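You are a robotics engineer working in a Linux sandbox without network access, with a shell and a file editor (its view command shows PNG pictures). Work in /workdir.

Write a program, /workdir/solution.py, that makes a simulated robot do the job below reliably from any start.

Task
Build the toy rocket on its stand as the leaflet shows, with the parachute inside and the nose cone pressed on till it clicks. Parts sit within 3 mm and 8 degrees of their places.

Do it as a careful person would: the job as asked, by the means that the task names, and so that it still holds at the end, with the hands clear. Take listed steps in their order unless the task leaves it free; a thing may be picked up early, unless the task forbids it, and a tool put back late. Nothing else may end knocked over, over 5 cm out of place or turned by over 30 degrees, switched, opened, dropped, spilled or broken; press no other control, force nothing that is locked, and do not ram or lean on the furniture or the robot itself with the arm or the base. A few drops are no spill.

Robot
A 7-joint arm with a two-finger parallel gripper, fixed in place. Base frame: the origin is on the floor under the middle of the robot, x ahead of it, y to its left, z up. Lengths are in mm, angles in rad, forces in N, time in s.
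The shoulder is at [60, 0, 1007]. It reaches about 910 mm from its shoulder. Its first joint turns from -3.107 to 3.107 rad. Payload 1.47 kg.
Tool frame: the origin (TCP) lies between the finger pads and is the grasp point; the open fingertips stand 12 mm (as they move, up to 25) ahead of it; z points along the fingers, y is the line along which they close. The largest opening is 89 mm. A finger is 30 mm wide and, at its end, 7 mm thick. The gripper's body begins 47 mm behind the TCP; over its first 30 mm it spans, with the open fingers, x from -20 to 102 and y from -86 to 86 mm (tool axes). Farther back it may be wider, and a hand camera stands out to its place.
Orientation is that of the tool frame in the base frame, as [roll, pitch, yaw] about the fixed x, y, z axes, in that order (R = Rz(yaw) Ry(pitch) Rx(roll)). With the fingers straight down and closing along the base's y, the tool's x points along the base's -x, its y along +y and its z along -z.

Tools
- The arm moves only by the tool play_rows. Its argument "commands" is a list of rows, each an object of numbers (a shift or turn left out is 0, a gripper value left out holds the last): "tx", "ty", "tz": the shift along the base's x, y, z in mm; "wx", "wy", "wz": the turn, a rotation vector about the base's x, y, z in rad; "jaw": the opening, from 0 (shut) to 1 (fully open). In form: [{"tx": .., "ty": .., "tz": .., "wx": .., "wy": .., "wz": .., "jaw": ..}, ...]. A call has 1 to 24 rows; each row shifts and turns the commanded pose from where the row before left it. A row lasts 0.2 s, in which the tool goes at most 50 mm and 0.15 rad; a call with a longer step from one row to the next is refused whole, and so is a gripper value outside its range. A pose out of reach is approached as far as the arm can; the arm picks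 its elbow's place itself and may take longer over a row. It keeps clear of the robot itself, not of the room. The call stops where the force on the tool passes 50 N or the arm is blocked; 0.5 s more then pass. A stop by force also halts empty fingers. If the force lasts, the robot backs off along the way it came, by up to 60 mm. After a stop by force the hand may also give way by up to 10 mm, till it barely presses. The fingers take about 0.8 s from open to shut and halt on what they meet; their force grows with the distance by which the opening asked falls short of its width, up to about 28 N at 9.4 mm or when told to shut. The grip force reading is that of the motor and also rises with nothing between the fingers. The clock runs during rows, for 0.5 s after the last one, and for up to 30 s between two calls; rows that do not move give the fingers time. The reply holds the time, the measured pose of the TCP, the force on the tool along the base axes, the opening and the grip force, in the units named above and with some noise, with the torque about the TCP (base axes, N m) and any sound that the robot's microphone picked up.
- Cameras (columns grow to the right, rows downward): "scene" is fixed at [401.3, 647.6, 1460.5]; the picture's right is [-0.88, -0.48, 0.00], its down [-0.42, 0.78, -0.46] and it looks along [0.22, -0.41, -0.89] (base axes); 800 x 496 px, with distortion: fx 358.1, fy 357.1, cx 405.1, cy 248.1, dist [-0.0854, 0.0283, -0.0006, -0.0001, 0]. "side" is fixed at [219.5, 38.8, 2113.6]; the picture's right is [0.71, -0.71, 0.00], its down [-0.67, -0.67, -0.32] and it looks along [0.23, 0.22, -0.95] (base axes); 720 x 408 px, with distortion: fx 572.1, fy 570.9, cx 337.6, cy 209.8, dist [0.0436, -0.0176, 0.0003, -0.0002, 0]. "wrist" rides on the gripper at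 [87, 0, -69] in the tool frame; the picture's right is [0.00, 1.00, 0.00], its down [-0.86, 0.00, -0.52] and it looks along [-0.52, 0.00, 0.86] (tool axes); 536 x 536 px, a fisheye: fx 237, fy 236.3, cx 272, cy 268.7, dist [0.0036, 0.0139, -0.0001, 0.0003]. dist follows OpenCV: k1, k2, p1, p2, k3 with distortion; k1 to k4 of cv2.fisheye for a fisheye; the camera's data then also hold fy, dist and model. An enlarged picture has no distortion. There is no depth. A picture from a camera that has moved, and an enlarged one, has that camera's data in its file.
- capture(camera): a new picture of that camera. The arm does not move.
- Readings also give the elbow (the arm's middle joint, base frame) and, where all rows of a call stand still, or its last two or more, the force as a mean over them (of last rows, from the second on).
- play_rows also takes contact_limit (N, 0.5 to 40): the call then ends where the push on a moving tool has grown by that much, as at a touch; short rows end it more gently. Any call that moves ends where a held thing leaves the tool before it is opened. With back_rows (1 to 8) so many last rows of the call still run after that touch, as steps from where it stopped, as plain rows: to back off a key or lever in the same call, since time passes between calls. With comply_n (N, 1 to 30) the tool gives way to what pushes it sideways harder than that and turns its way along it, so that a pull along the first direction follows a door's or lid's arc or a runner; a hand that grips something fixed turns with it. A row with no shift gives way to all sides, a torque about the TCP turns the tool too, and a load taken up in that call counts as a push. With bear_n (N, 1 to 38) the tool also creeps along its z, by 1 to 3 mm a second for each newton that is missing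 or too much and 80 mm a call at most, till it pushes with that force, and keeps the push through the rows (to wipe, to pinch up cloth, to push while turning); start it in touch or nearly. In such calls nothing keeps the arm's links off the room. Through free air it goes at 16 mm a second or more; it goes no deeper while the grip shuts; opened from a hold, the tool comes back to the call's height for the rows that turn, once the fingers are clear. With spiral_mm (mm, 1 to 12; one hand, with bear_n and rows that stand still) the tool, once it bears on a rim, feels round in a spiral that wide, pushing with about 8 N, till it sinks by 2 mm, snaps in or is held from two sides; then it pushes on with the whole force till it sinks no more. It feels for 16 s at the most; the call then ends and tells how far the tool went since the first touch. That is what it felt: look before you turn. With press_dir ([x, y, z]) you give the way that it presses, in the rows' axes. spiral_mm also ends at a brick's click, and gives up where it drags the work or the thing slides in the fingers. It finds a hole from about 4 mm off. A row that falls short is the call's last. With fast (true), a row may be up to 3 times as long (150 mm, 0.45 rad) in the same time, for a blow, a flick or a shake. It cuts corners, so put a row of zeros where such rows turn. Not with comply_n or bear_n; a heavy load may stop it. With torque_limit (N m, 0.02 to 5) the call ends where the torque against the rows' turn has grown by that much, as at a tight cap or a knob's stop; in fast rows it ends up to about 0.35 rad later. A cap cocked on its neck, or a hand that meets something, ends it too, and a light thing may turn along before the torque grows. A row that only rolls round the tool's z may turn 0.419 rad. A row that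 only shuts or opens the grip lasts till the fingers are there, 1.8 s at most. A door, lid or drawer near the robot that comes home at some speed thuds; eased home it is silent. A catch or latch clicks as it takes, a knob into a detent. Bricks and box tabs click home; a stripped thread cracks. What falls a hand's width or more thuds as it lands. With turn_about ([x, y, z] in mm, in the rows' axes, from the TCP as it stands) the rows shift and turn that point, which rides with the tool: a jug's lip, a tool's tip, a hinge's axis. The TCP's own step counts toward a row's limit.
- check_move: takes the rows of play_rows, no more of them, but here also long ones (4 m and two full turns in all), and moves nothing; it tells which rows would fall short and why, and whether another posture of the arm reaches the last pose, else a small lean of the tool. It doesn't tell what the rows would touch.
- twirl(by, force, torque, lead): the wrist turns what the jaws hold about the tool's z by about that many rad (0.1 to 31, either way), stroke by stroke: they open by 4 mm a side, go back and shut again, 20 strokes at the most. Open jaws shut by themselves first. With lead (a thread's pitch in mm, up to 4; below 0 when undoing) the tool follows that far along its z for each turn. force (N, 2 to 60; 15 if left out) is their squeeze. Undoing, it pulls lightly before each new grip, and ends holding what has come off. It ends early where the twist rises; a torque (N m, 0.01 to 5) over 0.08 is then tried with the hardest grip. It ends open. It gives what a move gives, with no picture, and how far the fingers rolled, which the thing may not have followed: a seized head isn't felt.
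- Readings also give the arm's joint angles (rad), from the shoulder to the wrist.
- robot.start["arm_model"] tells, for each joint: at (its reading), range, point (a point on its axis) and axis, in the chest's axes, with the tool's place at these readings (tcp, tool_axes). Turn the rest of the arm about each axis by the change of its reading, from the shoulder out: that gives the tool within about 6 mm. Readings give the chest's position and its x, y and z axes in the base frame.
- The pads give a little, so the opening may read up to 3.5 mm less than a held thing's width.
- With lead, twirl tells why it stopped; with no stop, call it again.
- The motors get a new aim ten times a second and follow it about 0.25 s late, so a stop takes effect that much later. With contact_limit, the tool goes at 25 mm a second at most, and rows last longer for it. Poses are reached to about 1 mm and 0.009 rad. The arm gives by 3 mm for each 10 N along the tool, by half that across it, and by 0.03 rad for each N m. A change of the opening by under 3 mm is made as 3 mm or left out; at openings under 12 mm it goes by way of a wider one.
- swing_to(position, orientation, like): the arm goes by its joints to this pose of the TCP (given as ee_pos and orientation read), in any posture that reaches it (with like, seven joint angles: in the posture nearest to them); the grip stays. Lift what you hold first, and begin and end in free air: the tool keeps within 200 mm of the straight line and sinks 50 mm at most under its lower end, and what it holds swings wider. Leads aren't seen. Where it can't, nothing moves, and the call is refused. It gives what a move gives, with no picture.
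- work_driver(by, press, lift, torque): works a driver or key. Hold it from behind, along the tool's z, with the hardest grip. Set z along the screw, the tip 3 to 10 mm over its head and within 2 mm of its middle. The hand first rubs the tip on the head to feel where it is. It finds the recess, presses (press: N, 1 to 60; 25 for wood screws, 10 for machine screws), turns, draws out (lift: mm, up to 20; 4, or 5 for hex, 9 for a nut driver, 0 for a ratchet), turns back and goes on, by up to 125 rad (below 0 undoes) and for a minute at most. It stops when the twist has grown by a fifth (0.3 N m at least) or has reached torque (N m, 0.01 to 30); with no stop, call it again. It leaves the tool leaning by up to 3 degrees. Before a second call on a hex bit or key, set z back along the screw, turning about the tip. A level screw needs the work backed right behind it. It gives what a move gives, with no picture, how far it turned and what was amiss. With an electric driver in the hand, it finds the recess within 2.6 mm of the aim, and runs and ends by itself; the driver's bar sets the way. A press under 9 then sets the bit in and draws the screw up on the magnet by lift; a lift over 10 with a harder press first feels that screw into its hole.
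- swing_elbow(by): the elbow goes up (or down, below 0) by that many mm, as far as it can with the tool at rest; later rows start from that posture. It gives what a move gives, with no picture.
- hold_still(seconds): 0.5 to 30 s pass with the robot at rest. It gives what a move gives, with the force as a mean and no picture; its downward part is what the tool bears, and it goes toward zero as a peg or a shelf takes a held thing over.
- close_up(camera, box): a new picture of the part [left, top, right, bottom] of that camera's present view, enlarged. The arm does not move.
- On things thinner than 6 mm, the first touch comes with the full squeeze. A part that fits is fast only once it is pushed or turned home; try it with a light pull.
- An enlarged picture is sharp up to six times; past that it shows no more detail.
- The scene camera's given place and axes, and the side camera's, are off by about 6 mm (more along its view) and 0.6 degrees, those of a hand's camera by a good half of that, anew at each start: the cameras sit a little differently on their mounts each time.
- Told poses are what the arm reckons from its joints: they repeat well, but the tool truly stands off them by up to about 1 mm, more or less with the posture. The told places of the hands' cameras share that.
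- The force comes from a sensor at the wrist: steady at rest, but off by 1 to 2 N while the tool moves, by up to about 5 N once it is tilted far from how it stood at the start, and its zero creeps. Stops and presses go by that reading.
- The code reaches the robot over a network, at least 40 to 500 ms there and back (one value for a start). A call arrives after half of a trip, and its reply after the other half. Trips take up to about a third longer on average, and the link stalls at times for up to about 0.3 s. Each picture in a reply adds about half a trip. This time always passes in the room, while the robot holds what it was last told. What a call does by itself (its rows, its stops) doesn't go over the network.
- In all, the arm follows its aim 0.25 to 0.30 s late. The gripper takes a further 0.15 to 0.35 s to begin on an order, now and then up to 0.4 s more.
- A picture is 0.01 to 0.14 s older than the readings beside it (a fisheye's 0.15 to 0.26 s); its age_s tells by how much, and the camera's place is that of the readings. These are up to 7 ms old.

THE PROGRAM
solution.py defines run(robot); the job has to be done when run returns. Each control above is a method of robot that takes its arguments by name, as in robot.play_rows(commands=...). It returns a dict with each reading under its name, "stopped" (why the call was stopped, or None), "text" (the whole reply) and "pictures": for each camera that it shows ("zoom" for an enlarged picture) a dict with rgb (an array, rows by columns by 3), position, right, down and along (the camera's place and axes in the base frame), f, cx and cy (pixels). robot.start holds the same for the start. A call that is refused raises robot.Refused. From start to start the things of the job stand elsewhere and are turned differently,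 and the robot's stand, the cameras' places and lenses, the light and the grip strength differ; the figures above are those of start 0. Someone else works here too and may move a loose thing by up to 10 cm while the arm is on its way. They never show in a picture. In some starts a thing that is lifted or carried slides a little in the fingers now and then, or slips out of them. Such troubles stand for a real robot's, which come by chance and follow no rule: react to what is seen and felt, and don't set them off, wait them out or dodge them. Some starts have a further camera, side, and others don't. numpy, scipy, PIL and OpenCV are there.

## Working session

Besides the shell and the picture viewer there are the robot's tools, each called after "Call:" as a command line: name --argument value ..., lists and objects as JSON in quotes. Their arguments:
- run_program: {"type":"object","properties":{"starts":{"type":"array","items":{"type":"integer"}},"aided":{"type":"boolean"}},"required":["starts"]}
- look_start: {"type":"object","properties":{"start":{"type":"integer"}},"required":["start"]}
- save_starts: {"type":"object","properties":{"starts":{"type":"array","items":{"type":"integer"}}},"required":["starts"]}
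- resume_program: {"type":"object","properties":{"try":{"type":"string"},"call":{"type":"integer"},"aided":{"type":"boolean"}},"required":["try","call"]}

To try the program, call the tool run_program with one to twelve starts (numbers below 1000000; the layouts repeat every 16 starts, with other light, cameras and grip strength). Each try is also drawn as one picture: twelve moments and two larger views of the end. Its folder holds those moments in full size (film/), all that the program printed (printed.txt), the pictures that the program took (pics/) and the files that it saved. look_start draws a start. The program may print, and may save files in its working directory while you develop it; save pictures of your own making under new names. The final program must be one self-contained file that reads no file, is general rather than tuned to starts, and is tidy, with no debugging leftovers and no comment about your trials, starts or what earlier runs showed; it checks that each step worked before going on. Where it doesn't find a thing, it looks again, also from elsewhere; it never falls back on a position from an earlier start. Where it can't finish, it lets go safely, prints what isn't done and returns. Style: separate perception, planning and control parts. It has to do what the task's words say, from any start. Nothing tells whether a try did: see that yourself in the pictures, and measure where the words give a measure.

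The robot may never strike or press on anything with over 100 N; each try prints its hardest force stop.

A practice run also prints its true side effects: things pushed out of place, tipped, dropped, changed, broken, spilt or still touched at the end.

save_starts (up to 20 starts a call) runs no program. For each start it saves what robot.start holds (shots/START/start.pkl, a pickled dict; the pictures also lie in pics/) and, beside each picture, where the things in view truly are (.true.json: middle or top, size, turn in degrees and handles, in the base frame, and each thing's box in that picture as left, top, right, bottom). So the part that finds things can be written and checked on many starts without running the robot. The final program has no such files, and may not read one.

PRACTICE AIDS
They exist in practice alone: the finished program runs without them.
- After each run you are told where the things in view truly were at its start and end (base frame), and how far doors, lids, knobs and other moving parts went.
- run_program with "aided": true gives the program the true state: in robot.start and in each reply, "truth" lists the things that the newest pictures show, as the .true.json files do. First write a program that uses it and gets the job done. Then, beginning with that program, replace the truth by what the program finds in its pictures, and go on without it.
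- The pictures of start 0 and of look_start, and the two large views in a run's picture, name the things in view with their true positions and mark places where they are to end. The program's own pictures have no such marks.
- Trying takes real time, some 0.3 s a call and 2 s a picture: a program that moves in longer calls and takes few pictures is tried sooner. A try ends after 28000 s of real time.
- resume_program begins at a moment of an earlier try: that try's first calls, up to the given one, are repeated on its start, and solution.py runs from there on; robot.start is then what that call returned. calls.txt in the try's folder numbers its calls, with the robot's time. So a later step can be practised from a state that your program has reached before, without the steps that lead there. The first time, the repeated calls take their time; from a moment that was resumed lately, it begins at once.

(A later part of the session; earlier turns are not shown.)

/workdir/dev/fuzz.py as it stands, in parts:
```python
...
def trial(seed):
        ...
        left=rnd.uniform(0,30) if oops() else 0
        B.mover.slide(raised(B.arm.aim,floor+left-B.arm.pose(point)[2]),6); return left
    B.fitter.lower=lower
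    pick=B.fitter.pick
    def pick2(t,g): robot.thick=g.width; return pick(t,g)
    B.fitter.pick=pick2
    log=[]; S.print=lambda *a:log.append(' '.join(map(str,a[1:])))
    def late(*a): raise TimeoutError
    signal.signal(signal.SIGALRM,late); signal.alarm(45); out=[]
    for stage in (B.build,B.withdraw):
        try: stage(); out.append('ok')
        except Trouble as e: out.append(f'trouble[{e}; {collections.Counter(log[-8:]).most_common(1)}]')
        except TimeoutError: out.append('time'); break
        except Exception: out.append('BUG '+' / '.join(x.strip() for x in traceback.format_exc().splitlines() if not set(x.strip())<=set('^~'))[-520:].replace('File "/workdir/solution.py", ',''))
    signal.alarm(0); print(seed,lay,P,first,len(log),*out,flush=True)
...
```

```bash
cd /workdir/dev; sed 's/signal.alarm(45)/signal.alarm(240)/' fuzz.py > fuzz_long.py; export OMP_NUM_THREADS=1; (python3 fuzz_long.py 4 6 2>&1 | cut -c1-200) & (python3 fuzz_long.py 8 9 2>&1 | cut -c1-200; python3 fuzz_long.py 10 11 2>&1 | cut -c1-200); wait
```

```text
8 7 0.25 1 20 ok ok
4 7 0.25 0 25 ok ok
5 8 0.35 0 35 ok ok
10 1 0.25 1 29 ok ok
```

Call:
run_program --starts '[160,161,162,163,164,165,166,167,168,169,170,171]'

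```text
start 160: the program ran to its end; ended at 870 s after 509 calls; force stops 0; side effects: none; picture: runs/054_start160/film.png
truly, at the start (base frame, mm): rocket stand middle [438.0, 677.0, 768.0], turned 8.0 degrees; tail section middle [432.0, 241.0, 776.0], turned -119.0 degrees; rocket fin middle [606.0, 178.0, 778.0], turned -47.0 degrees; rocket fin middle [653.0, 221.0, 778.0], turned -47.0 degrees; rocket fin middle [663.0, 116.0, 778.0], turned -47.0 degrees; rocket fin middle [710.0, 159.0, 778.0], turned -47.0 degrees; body tube middle [422.0, 501.0, 787.0], turned 139.0 degrees; rolled parachute middle [336.0, 564.0, 771.0], turned 166.0 degrees; nose cone middle [309.0, 334.0, 759.0], turned -97.0 degrees
truly, at the end (base frame, mm): rocket stand middle [196.0, 605.0, 768.0], turned 8.0 degrees; tail section middle [196.0, 605.0, 802.0], turned -82.0 degrees; rocket fin middle [191.0, 641.0, 795.0], turned 98.0 degrees; rocket fin middle [160.0, 600.0, 795.0], turned -172.0 degrees; rocket fin middle [232.0, 610.0, 795.0], turned 8.0 degrees; rocket fin middle [201.0, 569.0, 795.0], turned -82.0 degrees; body tube middle [196.0, 606.0, 869.0], turned 162.0 degrees; rolled parachute middle [196.0, 607.0, 871.0], turned -173.0 degrees; nose cone middle [196.0, 606.0, 942.0], turned -80.0 degrees
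Trying again: the tail section slipped out of the fingers
Trying again: the fin did not go into its slot
Trying again: the fin has slid in the fingers
Trying again: the fin did not go into its slot
The rocket is built.

start 161: the program ran to its end; ended at 540 s after 306 calls; force stops 0; side effects: none; picture: runs/054_start161/film.png
truly, at the start (base frame, mm): rocket stand middle [426.0, 325.0, 768.0], turned -51.0 degrees; tail section middle [332.0, 397.0, 776.0], turned 64.0 degrees; rocket fin middle [538.0, 145.0, 778.0], turned -49.0 degrees; rocket fin middle [587.0, 187.0, 778.0], turned -49.0 degrees; rocket fin middle [594.0, 82.0, 778.0], turned -49.0 degrees; rocket fin middle [642.0, 124.0, 778.0], turned -49.0 degrees; body tube middle [342.0, 571.0, 787.0], turned 151.0 degrees; rolled parachute middle [226.0, 427.0, 771.0], turned 74.0 degrees; nose cone middle [245.0, 522.0, 759.0], turned -64.0 degrees; fin holder middle [589.0, 136.0, 752.0], turned -49.0 degrees
truly, at the end (base frame, mm): rocket stand middle [426.0, 325.0, 768.0], turned -51.0 degrees; tail section middle [426.0, 325.0, 802.0], turned 39.0 degrees; rocket fin middle [454.0, 348.0, 795.0], turned 39.0 degrees; rocket fin middle [449.0, 297.0, 795.0], turned -51.0 degrees; rocket fin middle [403.0, 353.0, 795.0], turned 129.0 degrees; rocket fin middle [398.0, 302.0, 795.0], turned -141.0 degrees; body tube middle [426.0, 325.0, 869.0], turned 130.0 degrees; rolled parachute middle [427.0, 325.0, 871.0], turned 38.0 degrees; nose cone middle [426.0, 325.0, 942.0], turned -112.0 degrees; leaflet middle [626.0, 458.0, 873.0], turned -59.0 degrees; fin holder middle [589.0, 135.0, 752.0], turned -49.0 degrees
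The rocket is built.

start 162: the program ran to its end; ended at 525 s after 339 calls; force stops 0; side effects: none; picture: runs/054_start162/film.png
truly, at the start (base frame, mm): rocket stand middle [443.0, 303.0, 768.0], turned 43.0 degrees; tail section middle [256.0, 251.0, 776.0], turned 65.0 degrees; rocket fin middle [614.0, 217.0, 778.0], turned -17.0 degrees; rocket fin middle [633.0, 279.0, 778.0], turned -17.0 degrees; rocket fin middle [694.0, 192.0, 778.0], turned -17.0 degrees; rocket fin middle [713.0, 253.0, 778.0], turned -17.0 degrees; body tube middle [328.0, 528.0, 787.0], turned -157.0 degrees; rolled parachute middle [299.0, 461.0, 771.0], turned -3.0 degrees; nose cone middle [216.0, 375.0, 759.0], turned -51.0 degrees
truly, at the end (base frame, mm): rocket stand middle [443.0, 303.0, 768.0], turned 43.0 degrees; tail section middle [443.0, 304.0, 802.0], turned 43.0 degrees; rocket fin middle [469.0, 329.0, 795.0], turned 43.0 degrees; rocket fin middle [467.0, 277.0, 795.0], turned -47.0 degrees; rocket fin middle [418.0, 330.0, 796.0], turned 134.0 degrees; rocket fin middle [416.0, 279.0, 795.0], turned -137.0 degrees; body tube middle [443.0, 304.0, 869.0], turned -174.0 degrees; rolled parachute middle [444.0, 304.0, 871.0], turned -20.0 degrees; nose cone middle [443.0, 304.0, 942.0], turned -137.0 degrees; fin holder middle [662.0, 236.0, 752.0], turned -17.0 degrees
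The rocket is built.

start 163: the program ran to its end; ended at 531 s after 311 calls; force stops 0; side effects: none; picture: runs/054_start163/film.png
truly, at the start (base frame, mm): rocket stand middle [473.0, 423.0, 768.0], turned 48.0 degrees; tail section middle [246.0, 431.0, 776.0], turned -156.0 degrees; rocket fin middle [505.0, 101.0, 778.0], turned -50.0 degrees; rocket fin middle [555.0, 142.0, 778.0], turned -50.0 degrees; rocket fin middle [559.0, 37.0, 778.0], turned -50.0 degrees; rocket fin middle [608.0, 77.0, 778.0], turned -50.0 degrees; body tube middle [338.0, 542.0, 787.0], turned 72.0 degrees; rolled parachute middle [590.0, 253.0, 771.0], turned -138.0 degrees; nose cone middle [379.0, 341.0, 759.0], turned -12.0 degrees
truly, at the end (base frame, mm): rocket stand middle [473.0, 423.0, 768.0], turned 48.0 degrees; tail section middle [473.0, 424.0, 802.0], turned -131.0 degrees; rocket fin middle [497.0, 451.0, 795.0], turned 48.0 degrees; rocket fin middle [446.0, 448.0, 796.0], turned 139.0 degrees; rocket fin middle [500.0, 400.0, 795.0], turned -41.0 degrees; rocket fin middle [449.0, 397.0, 795.0], turned -131.0 degrees; body tube middle [474.0, 424.0, 869.0], turned 60.0 degrees; rolled parachute middle [476.0, 423.0, 871.0], turned -118.0 degrees; nose cone middle [474.0, 424.0, 942.0], turned -101.0 degrees; fin holder middle [556.0, 90.0, 752.0], turned -50.0 degrees
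Trying again: the fin has slid in the fingers
The rocket is built.

start 164: the program ran to its end; ended at 1043 s after 527 calls; force stops 0; side effects: none; picture: runs/054_start164/film.png
truly, at the start (base frame, mm): rocket stand middle [393.0, -195.0, 768.0], turned -71.0 degrees; tail section middle [361.0, -52.0, 776.0], turned -68.0 degrees; rocket fin middle [443.0, -475.0, 778.0], turned -56.0 degrees; rocket fin middle [496.0, -439.0, 778.0], turned -56.0 degrees; rocket fin middle [489.0, -544.0, 778.0], turned -56.0 degrees; rocket fin middle [543.0, -509.0, 778.0], turned -56.0 degrees; body tube middle [568.0, -165.0, 787.0], turned 9.0 degrees; rolled parachute middle [525.0, 22.0, 771.0], turned -4.0 degrees; nose cone middle [610.0, -40.0, 760.0], turned 84.0 degrees; fin holder middle [492.0, -491.0, 752.0], turned -56.0 degrees
truly, at the end (base frame, mm): rocket stand middle [393.0, -195.0, 768.0], turned -71.0 degrees; tail section middle [394.0, -195.0, 802.0], turned -71.0 degrees; rocket fin middle [405.0, -229.0, 795.0], turned -71.0 degrees; rocket fin middle [428.0, -184.0, 795.0], turned 19.0 degrees; rocket fin middle [359.0, -207.0, 795.0], turned -161.0 degrees; rocket fin middle [382.0, -161.0, 795.0], turned 109.0 degrees; body tube middle [394.0, -195.0, 869.0], turned -3.0 degrees; rolled parachute middle [393.0, -195.0, 871.0], turned -37.0 degrees; nose cone middle [394.0, -195.0, 942.0], turned 55.0 degrees
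Trying again: the tail section is not where it was
Trying again: the tail section slipped out of the fingers
Trying again: the fin slipped out of the fingers
Trying again: the fin slipped out of the fingers
Trying again: the fin slipped out of the fingers
Trying again: the fin has slid in the fingers
The rocket is built.

start 165: the program ran to its end; ended at 529 s after 325 calls; force stops 0; side effects: none; picture: runs/054_start165/film.png
truly, at the start (base frame, mm): rocket stand middle [474.0, 331.0, 768.0], turned -142.0 degrees; tail section middle [383.0, 604.0, 776.0], turned 114.0 degrees; rocket fin middle [516.0, 25.0, 778.0], turned -25.0 degrees; rocket fin middle [542.0, 83.0, 778.0], turned -25.0 degrees; rocket fin middle [592.0, -10.0, 778.0], turned -25.0 degrees; rocket fin middle [619.0, 49.0, 778.0], turned -25.0 degrees; body tube middle [407.0, 464.0, 787.0], turned 100.0 degrees; rolled parachute middle [662.0, 252.0, 771.0], turned 134.0 degrees; nose cone middle [365.0, 262.0, 759.0], turned 131.0 degrees
truly, at the end (base frame, mm): rocket stand middle [474.0, 331.0, 768.0], turned -142.0 degrees; tail section middle [474.0, 331.0, 802.0], turned 128.0 degrees; rocket fin middle [503.0, 353.0, 796.0], turned 38.0 degrees; rocket fin middle [452.0, 360.0, 795.0], turned 128.0 degrees; rocket fin middle [496.0, 303.0, 796.0], turned -52.0 degrees; rocket fin middle [445.0, 309.0, 795.0], turned -142.0 degrees; body tube middle [474.0, 331.0, 869.0], turned 78.0 degrees; rolled parachute middle [474.0, 333.0, 871.0], turned 172.0 degrees; nose cone middle [474.0, 331.0, 942.0], turned -154.0 degrees; leaflet middle [655.0, 480.0, 873.0], turned -47.0 degrees; fin holder middle [566.0, 38.0, 752.0], turned -25.0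 degrees
The rocket is built.

start 166: the program ran to its end; ended at 604 s after 324 calls; force stops 0; side effects: none; picture: runs/054_start166/film.png
truly, at the start (base frame, mm): rocket stand middle [535.0, 245.0, 768.0], turned 148.0 degrees; tail section middle [471.0, 84.0, 776.0], turned -137.0 degrees; rocket fin middle [678.0, 51.0, 778.0], turned -11.0 degrees; rocket fin middle [690.0, 114.0, 778.0], turned -11.0 degrees; rocket fin middle [760.0, 35.0, 778.0], turned -11.0 degrees; rocket fin middle [772.0, 97.0, 778.0], turned -11.0 degrees; body tube middle [351.0, 207.0, 787.0], turned 96.0 degrees; rolled parachute middle [472.0, 382.0, 771.0], turned 97.0 degrees; nose cone middle [405.0, 495.0, 760.0], turned -36.0 degrees; fin holder middle [724.0, 74.0, 752.0], turned -11.0 degrees
truly, at the end (base frame, mm): rocket stand middle [535.0, 245.0, 768.0], turned 148.0 degrees; tail section middle [535.0, 245.0, 802.0], turned -121.0 degrees; rocket fin middle [554.0, 276.0, 796.0], turned 59.0 degrees; rocket fin middle [566.0, 226.0, 796.0], turned -31.0 degrees; rocket fin middle [504.0, 264.0, 795.0], turned 149.0 degrees; rocket fin middle [516.0, 214.0, 795.0], turned -121.0 degrees; body tube middle [535.0, 245.0, 869.0], turned 95.0 degrees; rolled parachute middle [536.0, 246.0, 871.0], turned 85.0 degrees; nose cone middle [535.0, 245.0, 942.0], turned -161.0 degrees
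The rocket is built.

start 167: the program ran to its end; ended at 537 s after 345 calls; force stops 0; side effects: none; picture: runs/054_start167/film.png
truly, at the start (base frame, mm): rocket stand middle [587.0, 165.0, 768.0], turned -86.0 degrees; tail section middle [544.0, 9.0, 776.0], turned 71.0 degrees; rocket fin middle [647.0, -25.0, 778.0], turned -44.0 degrees; rocket fin middle [691.0, 21.0, 778.0], turned -44.0 degrees; rocket fin middle [708.0, -83.0, 778.0], turned -44.0 degrees; rocket fin middle [752.0, -37.0, 778.0], turned -44.0 degrees; body tube middle [469.0, 344.0, 787.0], turned 5.0 degrees; rolled parachute middle [378.0, 217.0, 771.0], turned -100.0 degrees; nose cone middle [648.0, 343.0, 759.0], turned 42.0 degrees
truly, at the end (base frame, mm): rocket stand middle [587.0, 165.0, 768.0], turned -86.0 degrees; tail section middle [587.0, 165.0, 802.0], turned 92.0 degrees; rocket fin middle [623.0, 167.0, 796.0], turned 4.0 degrees; rocket fin middle [585.0, 201.0, 795.0], turned 92.0 degrees; rocket fin middle [588.0, 129.0, 795.0], turned -88.0 degrees; rocket fin middle [550.0, 163.0, 795.0], turned -178.0 degrees; body tube middle [587.0, 165.0, 869.0], turned -25.0 degrees; rolled parachute middle [584.0, 165.0, 871.0], turned -108.0 degrees; nose cone middle [587.0, 165.0, 942.0], turned 170.0 degrees; fin holder middle [699.0, -30.0, 752.0], turned -43.0 degrees
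Trying again: the nose cone slipped out of the fingers
The rocket is built.

start 168: the program ran to its end; ended at 511 s after 320 calls; force stops 0; side effects: none; picture: runs/054_start168/film.png
truly, at the start (base frame, mm): rocket stand middle [653.0, 223.0, 768.0], turned -50.0 degrees; tail section middle [552.0, 112.0, 776.0], turned 66.0 degrees; rocket fin middle [641.0, -9.0, 778.0], turned -65.0 degrees; rocket fin middle [699.0, 18.0, 778.0], turned -65.0 degrees; rocket fin middle [676.0, -85.0, 778.0], turned -65.0 degrees; rocket fin middle [734.0, -58.0, 778.0], turned -65.0 degrees; body tube middle [553.0, 378.0, 787.0], turned 175.0 degrees; rolled parachute middle [315.0, 397.0, 771.0], turned -139.0 degrees; nose cone middle [383.0, 253.0, 759.0], turned -44.0 degrees
truly, at the end (base frame, mm): rocket stand middle [653.0, 223.0, 768.0], turned -50.0 degrees; tail section middle [653.0, 223.0, 802.0], turned 40.0 degrees; rocket fin middle [680.0, 246.0, 795.0], turned 40.0 degrees; rocket fin middle [630.0, 251.0, 795.0], turned 130.0 degrees; rocket fin middle [676.0, 196.0, 795.0], turned -50.0 degrees; rocket fin middle [625.0, 200.0, 795.0], turned -140.0 degrees; body tube middle [653.0, 223.0, 869.0], turned 170.0 degrees; rolled parachute middle [652.0, 225.0, 871.0], turned -174.0 degrees; nose cone middle [653.0, 223.0, 942.0], turned -140.0 degrees
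The rocket is built.

start 169: the program ran to its end; ended at 523 s after 313 calls; force stops 0; side effects: none; picture: runs/054_start169/film.png
truly, at the start (base frame, mm): rocket stand middle [598.0, 228.0, 768.0], turned -166.0 degrees; tail section middle [311.0, 374.0, 776.0], turned 8.0 degrees; rocket fin middle [722.0, 44.0, 778.0], turned -60.0 degrees; rocket fin middle [777.0, 76.0, 778.0], turned -60.0 degrees; rocket fin middle [763.0, -29.0, 778.0], turned -60.0 degrees; rocket fin middle [819.0, 3.0, 778.0], turned -60.0 degrees; body tube middle [357.0, 438.0, 787.0], turned -126.0 degrees; rolled parachute middle [492.0, 553.0, 771.0], turned 12.0 degrees; nose cone middle [511.0, 361.0, 759.0], turned -85.0 degrees
truly, at the end (base frame, mm): rocket stand middle [598.0, 228.0, 768.0], turned -166.0 degrees; tail section middle [598.0, 228.0, 802.0], turned 15.0 degrees; rocket fin middle [633.0, 238.0, 795.0], turned 15.0 degrees; rocket fin middle [607.0, 193.0, 795.0], turned -75.0 degrees; rocket fin middle [589.0, 263.0, 795.0], turned 105.0 degrees; rocket fin middle [563.0, 219.0, 795.0], turned -165.0 degrees; body tube middle [598.0, 228.0, 869.0], turned -156.0 degrees; rolled parachute middle [599.0, 230.0, 871.0], turned -19.0 degrees; nose cone middle [598.0, 228.0, 942.0], turned -136.0 degrees
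The rocket is built.

start 170: the program ran to its end; ended at 596 s after 314 calls; force stops 0; side effects: none; picture: runs/054_start170/film.png
truly, at the start (base frame, mm): rocket stand middle [405.0, 414.0, 768.0], turned -115.0 degrees; tail section middle [261.0, 459.0, 776.0], turned -151.0 degrees; rocket fin middle [633.0, 332.0, 778.0], turned -62.0 degrees; rocket fin middle [690.0, 361.0, 778.0], turned -62.0 degrees; rocket fin middle [672.0, 257.0, 778.0], turned -62.0 degrees; rocket fin middle [728.0, 287.0, 778.0], turned -62.0 degrees; body tube middle [317.0, 573.0, 787.0], turned -154.0 degrees; rolled parachute middle [598.0, 215.0, 771.0], turned 100.0 degrees; nose cone middle [569.0, 415.0, 759.0], turned 161.0 degrees; fin holder middle [680.0, 310.0, 752.0], turned -62.0 degrees
truly, at the end (base frame, mm): rocket stand middle [405.0, 414.0, 768.0], turned -115.0 degrees; tail section middle [405.0, 414.0, 802.0], turned 155.0 degrees; rocket fin middle [420.0, 447.0, 795.0], turned 65.0 degrees; rocket fin middle [372.0, 429.0, 795.0], turned 155.0 degrees; rocket fin middle [438.0, 398.0, 795.0], turned -25.0 degrees; rocket fin middle [390.0, 381.0, 795.0], turned -115.0 degrees; body tube middle [405.0, 414.0, 869.0], turned -165.0 degrees; rolled parachute middle [404.0, 416.0, 871.0], turned 132.0 degrees; nose cone middle [405.0, 414.0, 942.0], turned -115.0 degrees
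The rocket is built.

start 171: the program ran to its end; ended at 569 s after 328 calls; force stops 0; side effects: none; picture: runs/054_start171/film.png
truly, at the start (base frame, mm): rocket stand middle [417.0, 213.0, 768.0], turned -36.0 degrees; tail section middle [328.0, 385.0, 776.0], turned 163.0 degrees; rocket fin middle [579.0, 47.0, 778.0], turned -38.0 degrees; rocket fin middle [618.0, 97.0, 778.0], turned -38.0 degrees; rocket fin middle [646.0, -5.0, 778.0], turned -38.0 degrees; rocket fin middle [685.0, 46.0, 778.0], turned -38.0 degrees; body tube middle [516.0, 322.0, 787.0], turned 118.0 degrees; rolled parachute middle [256.0, 250.0, 771.0], turned 16.0 degrees; nose cone middle [457.0, 395.0, 759.0], turned 172.0 degrees
truly, at the end (base frame, mm): rocket stand middle [417.0, 213.0, 768.0], turned -36.0 degrees; tail section middle [417.0, 213.0, 802.0], turned 144.0 degrees; rocket fin middle [438.0, 242.0, 796.0], turned 54.0 degrees; rocket fin middle [446.0, 191.0, 796.0], turned -36.0 degrees; rocket fin middle [388.0, 235.0, 795.0], turned 144.0 degrees; rocket fin middle [395.0, 184.0, 795.0], turned -126.0 degrees; body tube middle [417.0, 213.0, 869.0], turned 126.0 degrees; rolled parachute middle [419.0, 211.0, 871.0], turned -9.0 degrees; nose cone middle [417.0, 213.0, 942.0], turned -82.0 degrees; fin holder middle [631.0, 47.0, 752.0], turned -37.0 degrees
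Trying again: the fin slipped out of the fingers
Trying again: the fin has slid in the fingers
The rocket is built.
```

View /workdir/runs/054_start160/film.png

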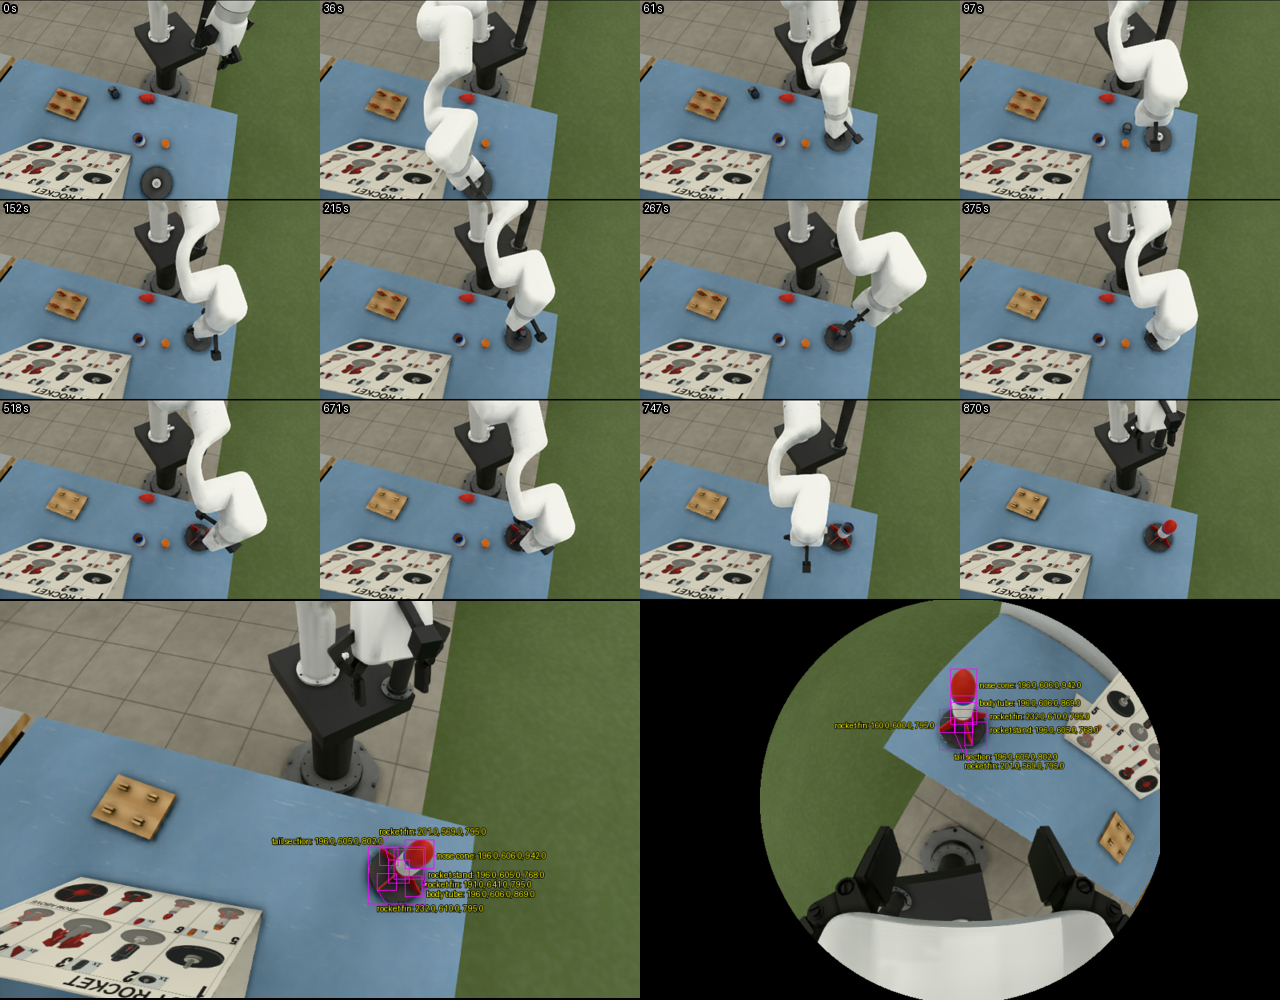

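View /workdir/runs/054_start164/film.png

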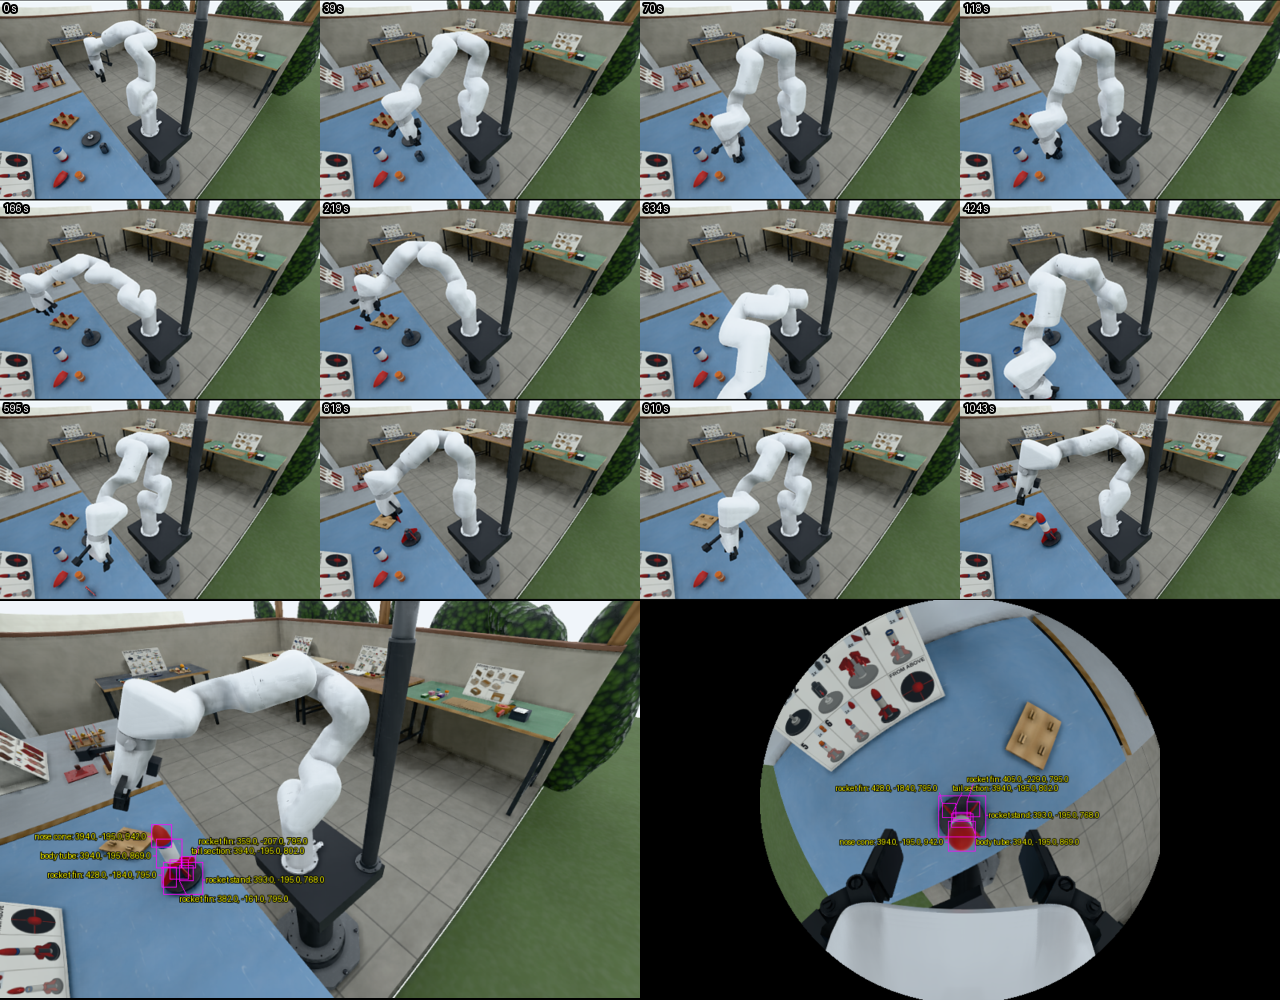

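```bash
cmp /workdir/solution.py /workdir/dev/bak/clean_054.py && echo same
```

```text
same
```

Call:
run_program --starts '[172,173,174,175,176,177,178,179,188,189,190,191]'

```text
start 172: the program ran to its end; ended at 591 s after 335 calls; force stops 0; side effects: none; picture: runs/055_start172/film.png
truly, at the start (base frame, mm): rocket stand middle [536.0, -94.0, 768.0], turned 4.0 degrees; tail section middle [346.0, 241.0, 776.0], turned -15.0 degrees; rocket fin middle [427.0, -248.0, 778.0], turned -82.0 degrees; rocket fin middle [490.0, -239.0, 778.0], turned -82.0 degrees; rocket fin middle [438.0, -331.0, 778.0], turned -82.0 degrees; rocket fin middle [502.0, -323.0, 778.0], turned -82.0 degrees; body tube middle [415.0, 182.0, 787.0], turned -30.0 degrees; rolled parachute middle [321.0, 17.0, 771.0], turned -21.0 degrees; nose cone middle [414.0, -5.0, 759.0], turned -85.0 degrees; fin holder middle [464.0, -284.0, 752.0], turned -82.0 degrees
truly, at the end (base frame, mm): rocket stand middle [536.0, -94.0, 768.0], turned 4.0 degrees; tail section middle [536.0, -93.0, 802.0], turned 4.0 degrees; rocket fin middle [573.0, -91.0, 796.0], turned 4.0 degrees; rocket fin middle [539.0, -130.0, 796.0], turned -86.0 degrees; rocket fin middle [534.0, -57.0, 795.0], turned 94.0 degrees; rocket fin middle [500.0, -96.0, 796.0], turned -176.0 degrees; body tube middle [537.0, -93.0, 869.0], turned -70.0 degrees; rolled parachute middle [536.0, -95.0, 871.0], turned -30.0 degrees; nose cone middle [537.0, -93.0, 942.0], turned 155.0 degrees; fin holder middle [464.0, -284.0, 752.0], turned -82.0 degrees; leaflet middle [780.0, -208.0, 873.0], turned -81.0 degrees
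Trying again: the parachute is not where it was
The rocket is built.

start 173: the program ran to its end; ended at 721 s after 413 calls; force stops 0; side effects: none; picture: runs/055_start173/film.png
truly, at the start (base frame, mm): rocket stand middle [488.0, 422.0, 768.0], turned -36.0 degrees; tail section middle [543.0, 124.0, 776.0], turned -52.0 degrees; rocket fin middle [700.0, 63.0, 778.0], turned -7.0 degrees; rocket fin middle [708.0, 126.0, 778.0], turned -7.0 degrees; rocket fin middle [783.0, 52.0, 778.0], turned -7.0 degrees; rocket fin middle [792.0, 115.0, 778.0], turned -7.0 degrees; body tube middle [554.0, 237.0, 787.0], turned -1.0 degrees; rolled parachute middle [359.0, 393.0, 771.0], turned -137.0 degrees; nose cone middle [651.0, 369.0, 760.0], turned -83.0 degrees
truly, at the end (base frame, mm): rocket stand middle [488.0, 422.0, 768.0], turned -36.0 degrees; tail section middle [488.0, 422.0, 802.0], turned -35.0 degrees; rocket fin middle [509.0, 452.0, 795.0], turned 55.0 degrees; rocket fin middle [518.0, 401.0, 796.0], turned -35.0 degrees; rocket fin middle [459.0, 443.0, 795.0], turned 145.0 degrees; rocket fin middle [468.0, 393.0, 795.0], turned -125.0 degrees; body tube middle [489.0, 422.0, 869.0], turned 5.0 degrees; rolled parachute middle [490.0, 423.0, 871.0], turned -150.0 degrees; nose cone middle [489.0, 422.0, 942.0], turned -97.0 degrees
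Trying again: the fin slipped out of the fingers
The rocket is built.

start 174: the program ran to its end; ended at 639 s after 345 calls; force stops 0; side effects: none; picture: runs/055_start174/film.png
truly, at the start (base frame, mm): rocket stand middle [438.0, 527.0, 768.0], turned -30.0 degrees; tail section middle [556.0, 288.0, 776.0], turned 172.0 degrees; rocket fin middle [636.0, 214.0, 778.0], turned -53.0 degrees; rocket fin middle [687.0, 252.0, 778.0], turned -53.0 degrees; rocket fin middle [686.0, 147.0, 778.0], turned -53.0 degrees; rocket fin middle [737.0, 185.0, 778.0], turned -53.0 degrees; body tube middle [184.0, 424.0, 787.0], turned -148.0 degrees; rolled parachute middle [590.0, 423.0, 771.0], turned 168.0 degrees; nose cone middle [369.0, 383.0, 759.0], turned -155.0 degrees
truly, at the end (base frame, mm): rocket stand middle [438.0, 527.0, 768.0], turned -30.0 degrees; tail section middle [438.0, 527.0, 802.0], turned -120.0 degrees; rocket fin middle [456.0, 558.0, 796.0], turned 60.0 degrees; rocket fin middle [407.0, 544.0, 795.0], turned 150.0 degrees; rocket fin middle [470.0, 509.0, 795.0], turned -30.0 degrees; rocket fin middle [420.0, 495.0, 795.0], turned -120.0 degrees; body tube middle [439.0, 527.0, 869.0], turned -164.0 degrees; rolled parachute middle [440.0, 528.0, 871.0], turned -176.0 degrees; nose cone middle [439.0, 527.0, 942.0], turned -107.0 degrees
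The rocket is built.

start 175: the program ran to its end; ended at 561 s after 309 calls; force stops 0; side effects: none; picture: runs/055_start175/film.png
truly, at the start (base frame, mm): rocket stand middle [501.0, 162.0, 768.0], turned -123.0 degrees; tail section middle [334.0, 277.0, 776.0], turned 177.0 degrees; rocket fin middle [707.0, 15.0, 778.0], turned -45.0 degrees; rocket fin middle [752.0, 60.0, 778.0], turned -45.0 degrees; rocket fin middle [766.0, -44.0, 778.0], turned -45.0 degrees; rocket fin middle [811.0, 1.0, 778.0], turned -45.0 degrees; body tube middle [297.0, 478.0, 787.0], turned 110.0 degrees; rolled parachute middle [455.0, 356.0, 771.0], turned -117.0 degrees; nose cone middle [557.0, 347.0, 760.0], turned -22.0 degrees; fin holder middle [758.0, 9.0, 752.0], turned -45.0 degrees
truly, at the end (base frame, mm): rocket stand middle [501.0, 162.0, 768.0], turned -123.0 degrees; tail section middle [501.0, 162.0, 802.0], turned 148.0 degrees; rocket fin middle [520.0, 193.0, 796.0], turned 58.0 degrees; rocket fin middle [531.0, 143.0, 796.0], turned -33.0 degrees; rocket fin middle [470.0, 182.0, 795.0], turned 148.0 degrees; rocket fin middle [481.0, 132.0, 795.0], turned -122.0 degrees; body tube middle [501.0, 162.0, 869.0], turned 62.0 degrees; rolled parachute middle [503.0, 162.0, 871.0], turned -150.0 degrees; nose cone middle [501.0, 162.0, 942.0], turned -173.0 degrees
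The rocket is built.

start 176: the program ran to its end; ended at 596 s after 340 calls; force stops 0; side effects: none; picture: runs/055_start176/film.png
truly, at the start (base frame, mm): rocket stand middle [438.0, 677.0, 768.0], turned 8.0 degrees; tail section middle [432.0, 241.0, 776.0], turned -119.0 degrees; rocket fin middle [606.0, 178.0, 778.0], turned -47.0 degrees; rocket fin middle [653.0, 221.0, 778.0], turned -47.0 degrees; rocket fin middle [663.0, 116.0, 778.0], turned -47.0 degrees; rocket fin middle [710.0, 159.0, 778.0], turned -47.0 degrees; body tube middle [422.0, 502.0, 787.0], turned 139.0 degrees; rolled parachute middle [336.0, 565.0, 771.0], turned 167.0 degrees; nose cone middle [309.0, 334.0, 759.0], turned -97.0 degrees
truly, at the end (base frame, mm): rocket stand middle [195.0, 606.0, 768.0], turned 7.0 degrees; tail section middle [195.0, 606.0, 802.0], turned -83.0 degrees; rocket fin middle [191.0, 642.0, 795.0], turned 97.0 degrees; rocket fin middle [159.0, 602.0, 795.0], turned -173.0 degrees; rocket fin middle [231.0, 611.0, 795.0], turned 7.0 degrees; rocket fin middle [200.0, 570.0, 796.0], turned -83.0 degrees; body tube middle [195.0, 606.0, 869.0], turned 161.0 degrees; rolled parachute middle [195.0, 608.0, 871.0], turned -174.0 degrees; nose cone middle [195.0, 606.0, 942.0], turned 167.0 degrees
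Trying again: the nose cone slipped out of the fingers
The rocket is built.

start 177: the program ran to its end; ended at 522 s after 329 calls; force stops 0; side effects: none; picture: runs/055_start177/film.png
truly, at the start (base frame, mm): rocket stand middle [426.0, 325.0, 768.0], turned -51.0 degrees; tail section middle [332.0, 397.0, 776.0], turned 64.0 degrees; rocket fin middle [538.0, 145.0, 778.0], turned -49.0 degrees; rocket fin middle [587.0, 187.0, 778.0], turned -49.0 degrees; rocket fin middle [594.0, 82.0, 778.0], turned -49.0 degrees; rocket fin middle [642.0, 124.0, 778.0], turned -49.0 degrees; body tube middle [342.0, 571.0, 787.0], turned 151.0 degrees; rolled parachute middle [226.0, 427.0, 771.0], turned 74.0 degrees; nose cone middle [245.0, 522.0, 759.0], turned -64.0 degrees; leaflet middle [626.0, 458.0, 873.0], turned -59.0 degrees; fin holder middle [589.0, 136.0, 752.0], turned -49.0 degrees
truly, at the end (base frame, mm): rocket stand middle [426.0, 325.0, 768.0], turned -51.0 degrees; tail section middle [426.0, 325.0, 802.0], turned 40.0 degrees; rocket fin middle [454.0, 348.0, 796.0], turned 42.0 degrees; rocket fin middle [450.0, 297.0, 795.0], turned -50.0 degrees; rocket fin middle [403.0, 353.0, 795.0], turned 130.0 degrees; rocket fin middle [398.0, 302.0, 795.0], turned -140.0 degrees; body tube middle [426.0, 325.0, 869.0], turned 131.0 degrees; rolled parachute middle [425.0, 324.0, 871.0], turned 41.0 degrees; nose cone middle [426.0, 325.0, 942.0], turned -110.0 degrees; leaflet middle [626.0, 458.0, 873.0], turned -59.0 degrees; fin holder middle [589.0, 136.0, 752.0], turned -49.0 degrees
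The rocket is built.

start 178: the program ran to its end; ended at 617 s after 314 calls; force stops 0; side effects: none; picture: runs/055_start178/film.png
truly, at the start (base frame, mm): rocket stand middle [443.0, 303.0, 768.0], turned 43.0 degrees; tail section middle [256.0, 251.0, 776.0], turned 65.0 degrees; rocket fin middle [614.0, 217.0, 778.0], turned -17.0 degrees; rocket fin middle [633.0, 279.0, 778.0], turned -17.0 degrees; rocket fin middle [694.0, 192.0, 778.0], turned -17.0 degrees; rocket fin middle [713.0, 253.0, 778.0], turned -17.0 degrees; body tube middle [328.0, 528.0, 787.0], turned -157.0 degrees; rolled parachute middle [299.0, 461.0, 771.0], turned -3.0 degrees; nose cone middle [216.0, 375.0, 759.0], turned -51.0 degrees
truly, at the end (base frame, mm): rocket stand middle [443.0, 303.0, 768.0], turned 43.0 degrees; tail section middle [443.0, 303.0, 802.0], turned 43.0 degrees; rocket fin middle [469.0, 328.0, 796.0], turned 43.0 degrees; rocket fin middle [467.0, 277.0, 795.0], turned -47.0 degrees; rocket fin middle [418.0, 330.0, 795.0], turned 133.0 degrees; rocket fin middle [416.0, 279.0, 795.0], turned -137.0 degrees; body tube middle [443.0, 303.0, 869.0], turned -174.0 degrees; rolled parachute middle [444.0, 304.0, 871.0], turned -13.0 degrees; nose cone middle [443.0, 303.0, 942.0], turned 148.0 degrees; fin holder middle [663.0, 236.0, 752.0], turned -17.0 degrees
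Trying again: the tail section is not where it was
The rocket is built.

start 179: the program ran to its end; ended at 510 s after 337 calls; force stops 0; side effects: none; picture: runs/055_start179/film.png
truly, at the start (base frame, mm): rocket stand middle [473.0, 423.0, 768.0], turned 48.0 degrees; tail section middle [246.0, 431.0, 776.0], turned -156.0 degrees; rocket fin middle [505.0, 101.0, 778.0], turned -50.0 degrees; rocket fin middle [555.0, 142.0, 778.0], turned -50.0 degrees; rocket fin middle [559.0, 37.0, 778.0], turned -50.0 degrees; rocket fin middle [608.0, 77.0, 778.0], turned -50.0 degrees; body tube middle [338.0, 542.0, 787.0], turned 72.0 degrees; rolled parachute middle [590.0, 253.0, 771.0], turned -138.0 degrees; nose cone middle [379.0, 341.0, 759.0], turned -12.0 degrees; fin holder middle [556.0, 90.0, 752.0], turned -50.0 degrees
truly, at the end (base frame, mm): rocket stand middle [473.0, 423.0, 768.0], turned 48.0 degrees; tail section middle [473.0, 424.0, 802.0], turned -132.0 degrees; rocket fin middle [498.0, 450.0, 796.0], turned 48.0 degrees; rocket fin middle [447.0, 448.0, 795.0], turned 138.0 degrees; rocket fin middle [500.0, 399.0, 795.0], turned -42.0 degrees; rocket fin middle [449.0, 397.0, 795.0], turned -132.0 degrees; body tube middle [473.0, 424.0, 869.0], turned 60.0 degrees; rolled parachute middle [471.0, 422.0, 871.0], turned -122.0 degrees; nose cone middle [473.0, 424.0, 942.0], turned -103.0 degrees
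The rocket is built.

start 188: the program ran to its end; ended at 576 s after 328 calls; force stops 0; side effects: none; picture: runs/055_start188/film.png
truly, at the start (base frame, mm): rocket stand middle [536.0, -94.0, 768.0], turned 4.0 degrees; tail section middle [346.0, 241.0, 776.0], turned -15.0 degrees; rocket fin middle [427.0, -248.0, 778.0], turned -82.0 degrees; rocket fin middle [490.0, -240.0, 778.0], turned -82.0 degrees; rocket fin middle [438.0, -332.0, 778.0], turned -82.0 degrees; rocket fin middle [502.0, -323.0, 778.0], turned -82.0 degrees; body tube middle [415.0, 182.0, 787.0], turned -30.0 degrees; rolled parachute middle [321.0, 17.0, 771.0], turned -21.0 degrees; nose cone middle [414.0, -5.0, 759.0], turned -85.0 degrees; fin holder middle [464.0, -284.0, 752.0], turned -82.0 degrees; leaflet middle [780.0, -208.0, 873.0], turned -81.0 degrees
truly, at the end (base frame, mm): rocket stand middle [536.0, -94.0, 768.0], turned 4.0 degrees; tail section middle [536.0, -94.0, 802.0], turned 4.0 degrees; rocket fin middle [572.0, -92.0, 795.0], turned 4.0 degrees; rocket fin middle [538.0, -130.0, 796.0], turned -86.0 degrees; rocket fin middle [534.0, -58.0, 795.0], turned 94.0 degrees; rocket fin middle [500.0, -96.0, 796.0], turned -176.0 degrees; body tube middle [537.0, -94.0, 869.0], turned -71.0 degrees; rolled parachute middle [538.0, -94.0, 871.0], turned -33.0 degrees; nose cone middle [537.0, -94.0, 942.0], turned 152.0 degrees; fin holder middle [463.0, -285.0, 752.0], turned -82.0 degrees; leaflet middle [780.0, -208.0, 873.0], turned -81.0 degrees
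The rocket is built.

start 189: the program ran to its end; ended at 524 s after 334 calls; force stops 0; side effects: none; picture: runs/055_start189/film.png
truly, at the start (base frame, mm): rocket stand middle [488.0, 422.0, 768.0], turned -36.0 degrees; tail section middle [543.0, 124.0, 776.0], turned -52.0 degrees; rocket fin middle [700.0, 63.0, 778.0], turned -7.0 degrees; rocket fin middle [708.0, 126.0, 778.0], turned -7.0 degrees; rocket fin middle [783.0, 52.0, 778.0], turned -7.0 degrees; rocket fin middle [792.0, 115.0, 778.0], turned -7.0 degrees; body tube middle [554.0, 237.0, 787.0], turned -1.0 degrees; rolled parachute middle [359.0, 393.0, 771.0], turned -137.0 degrees; nose cone middle [651.0, 369.0, 760.0], turned -83.0 degrees
truly, at the end (base frame, mm): rocket stand middle [488.0, 422.0, 768.0], turned -36.0 degrees; tail section middle [489.0, 422.0, 802.0], turned -36.0 degrees; rocket fin middle [510.0, 451.0, 795.0], turned 54.0 degrees; rocket fin middle [518.0, 401.0, 795.0], turned -36.0 degrees; rocket fin middle [459.0, 443.0, 795.0], turned 144.0 degrees; rocket fin middle [467.0, 393.0, 795.0], turned -126.0 degrees; body tube middle [489.0, 423.0, 869.0], turned 8.0 degrees; rolled parachute middle [490.0, 423.0, 871.0], turned -156.0 degrees; nose cone middle [489.0, 423.0, 942.0], turned -98.0 degrees
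The rocket is built.

start 190: the program ran to its end; ended at 703 s after 434 calls; force stops 0; side effects: none; picture: runs/055_start190/film.png
truly, at the start (base frame, mm): rocket stand middle [438.0, 527.0, 768.0], turned -30.0 degrees; tail section middle [556.0, 288.0, 776.0], turned 172.0 degrees; rocket fin middle [636.0, 214.0, 778.0], turned -53.0 degrees; rocket fin middle [687.0, 252.0, 778.0], turned -53.0 degrees; rocket fin middle [686.0, 147.0, 778.0], turned -53.0 degrees; rocket fin middle [737.0, 185.0, 778.0], turned -53.0 degrees; body tube middle [184.0, 424.0, 787.0], turned -148.0 degrees; rolled parachute middle [590.0, 423.0, 771.0], turned 168.0 degrees; nose cone middle [369.0, 383.0, 759.0], turned -155.0 degrees
truly, at the end (base frame, mm): rocket stand middle [438.0, 527.0, 768.0], turned -30.0 degrees; tail section middle [438.0, 527.0, 802.0], turned 150.0 degrees; rocket fin middle [456.0, 558.0, 796.0], turned 60.0 degrees; rocket fin middle [407.0, 545.0, 795.0], turned 150.0 degrees; rocket fin middle [470.0, 509.0, 796.0], turned -30.0 degrees; rocket fin middle [420.0, 496.0, 795.0], turned -120.0 degrees; body tube middle [439.0, 527.0, 869.0], turned -165.0 degrees; rolled parachute middle [437.0, 529.0, 871.0], turned 180.0 degrees; nose cone middle [439.0, 527.0, 942.0], turned -106.0 degrees
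Trying again: the tail section is not where it was
Trying again: the fin slipped out of the fingers
Trying again: the body tube has slid in the fingers
The rocket is built.

start 191: the program ran to its end; ended at 574 s after 365 calls; force stops 0; side effects: none; picture: runs/055_start191/film.png
truly, at the start (base frame, mm): rocket stand middle [501.0, 162.0, 768.0], turned -123.0 degrees; tail section middle [334.0, 277.0, 776.0], turned 177.0 degrees; rocket fin middle [707.0, 15.0, 778.0], turned -45.0 degrees; rocket fin middle [752.0, 60.0, 778.0], turned -45.0 degrees; rocket fin middle [766.0, -44.0, 778.0], turned -45.0 degrees; rocket fin middle [811.0, 1.0, 778.0], turned -45.0 degrees; body tube middle [297.0, 478.0, 787.0], turned 110.0 degrees; rolled parachute middle [455.0, 356.0, 771.0], turned -117.0 degrees; nose cone middle [557.0, 347.0, 760.0], turned -22.0 degrees
truly, at the end (base frame, mm): rocket stand middle [501.0, 162.0, 768.0], turned -123.0 degrees; tail section middle [501.0, 162.0, 802.0], turned 147.0 degrees; rocket fin middle [521.0, 192.0, 795.0], turned 57.0 degrees; rocket fin middle [531.0, 142.0, 795.0], turned -33.0 degrees; rocket fin middle [470.0, 182.0, 795.0], turned 147.0 degrees; rocket fin middle [481.0, 132.0, 795.0], turned -123.0 degrees; body tube middle [501.0, 162.0, 869.0], turned 72.0 degrees; rolled parachute middle [499.0, 160.0, 871.0], turned -138.0 degrees; nose cone middle [501.0, 162.0, 942.0], turned -169.0 degrees
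Trying again: the tail section did not go in
Trying again: the fin has slid in the fingers
Trying again: the nose cone slipped out of the fingers
The rocket is built.
```

```bash
cd /workdir; cmp solution.py dev/bak/clean_054.py && echo "final file is the tested one"; for p in "slipped out" "has slid" "not where it was" "did not go in" "rocket is built"; do echo "$p: $(cat runs/05[45]_start*/printed.txt | grep -c "$p") times in $(grep -l "$p" runs/05[45]_start*/printed.txt | wc -l) tries"; done; grep -c "TRACE\|open(\|truth" solution.py
```

```text
final file is the tested one
slipped out: 11 times in 8 tries
has slid: 6 times in 6 tries
not where it was: 4 times in 4 tries
did not go in: 3 times in 2 tries
rocket is built: 24 times in 24 tries
0
```

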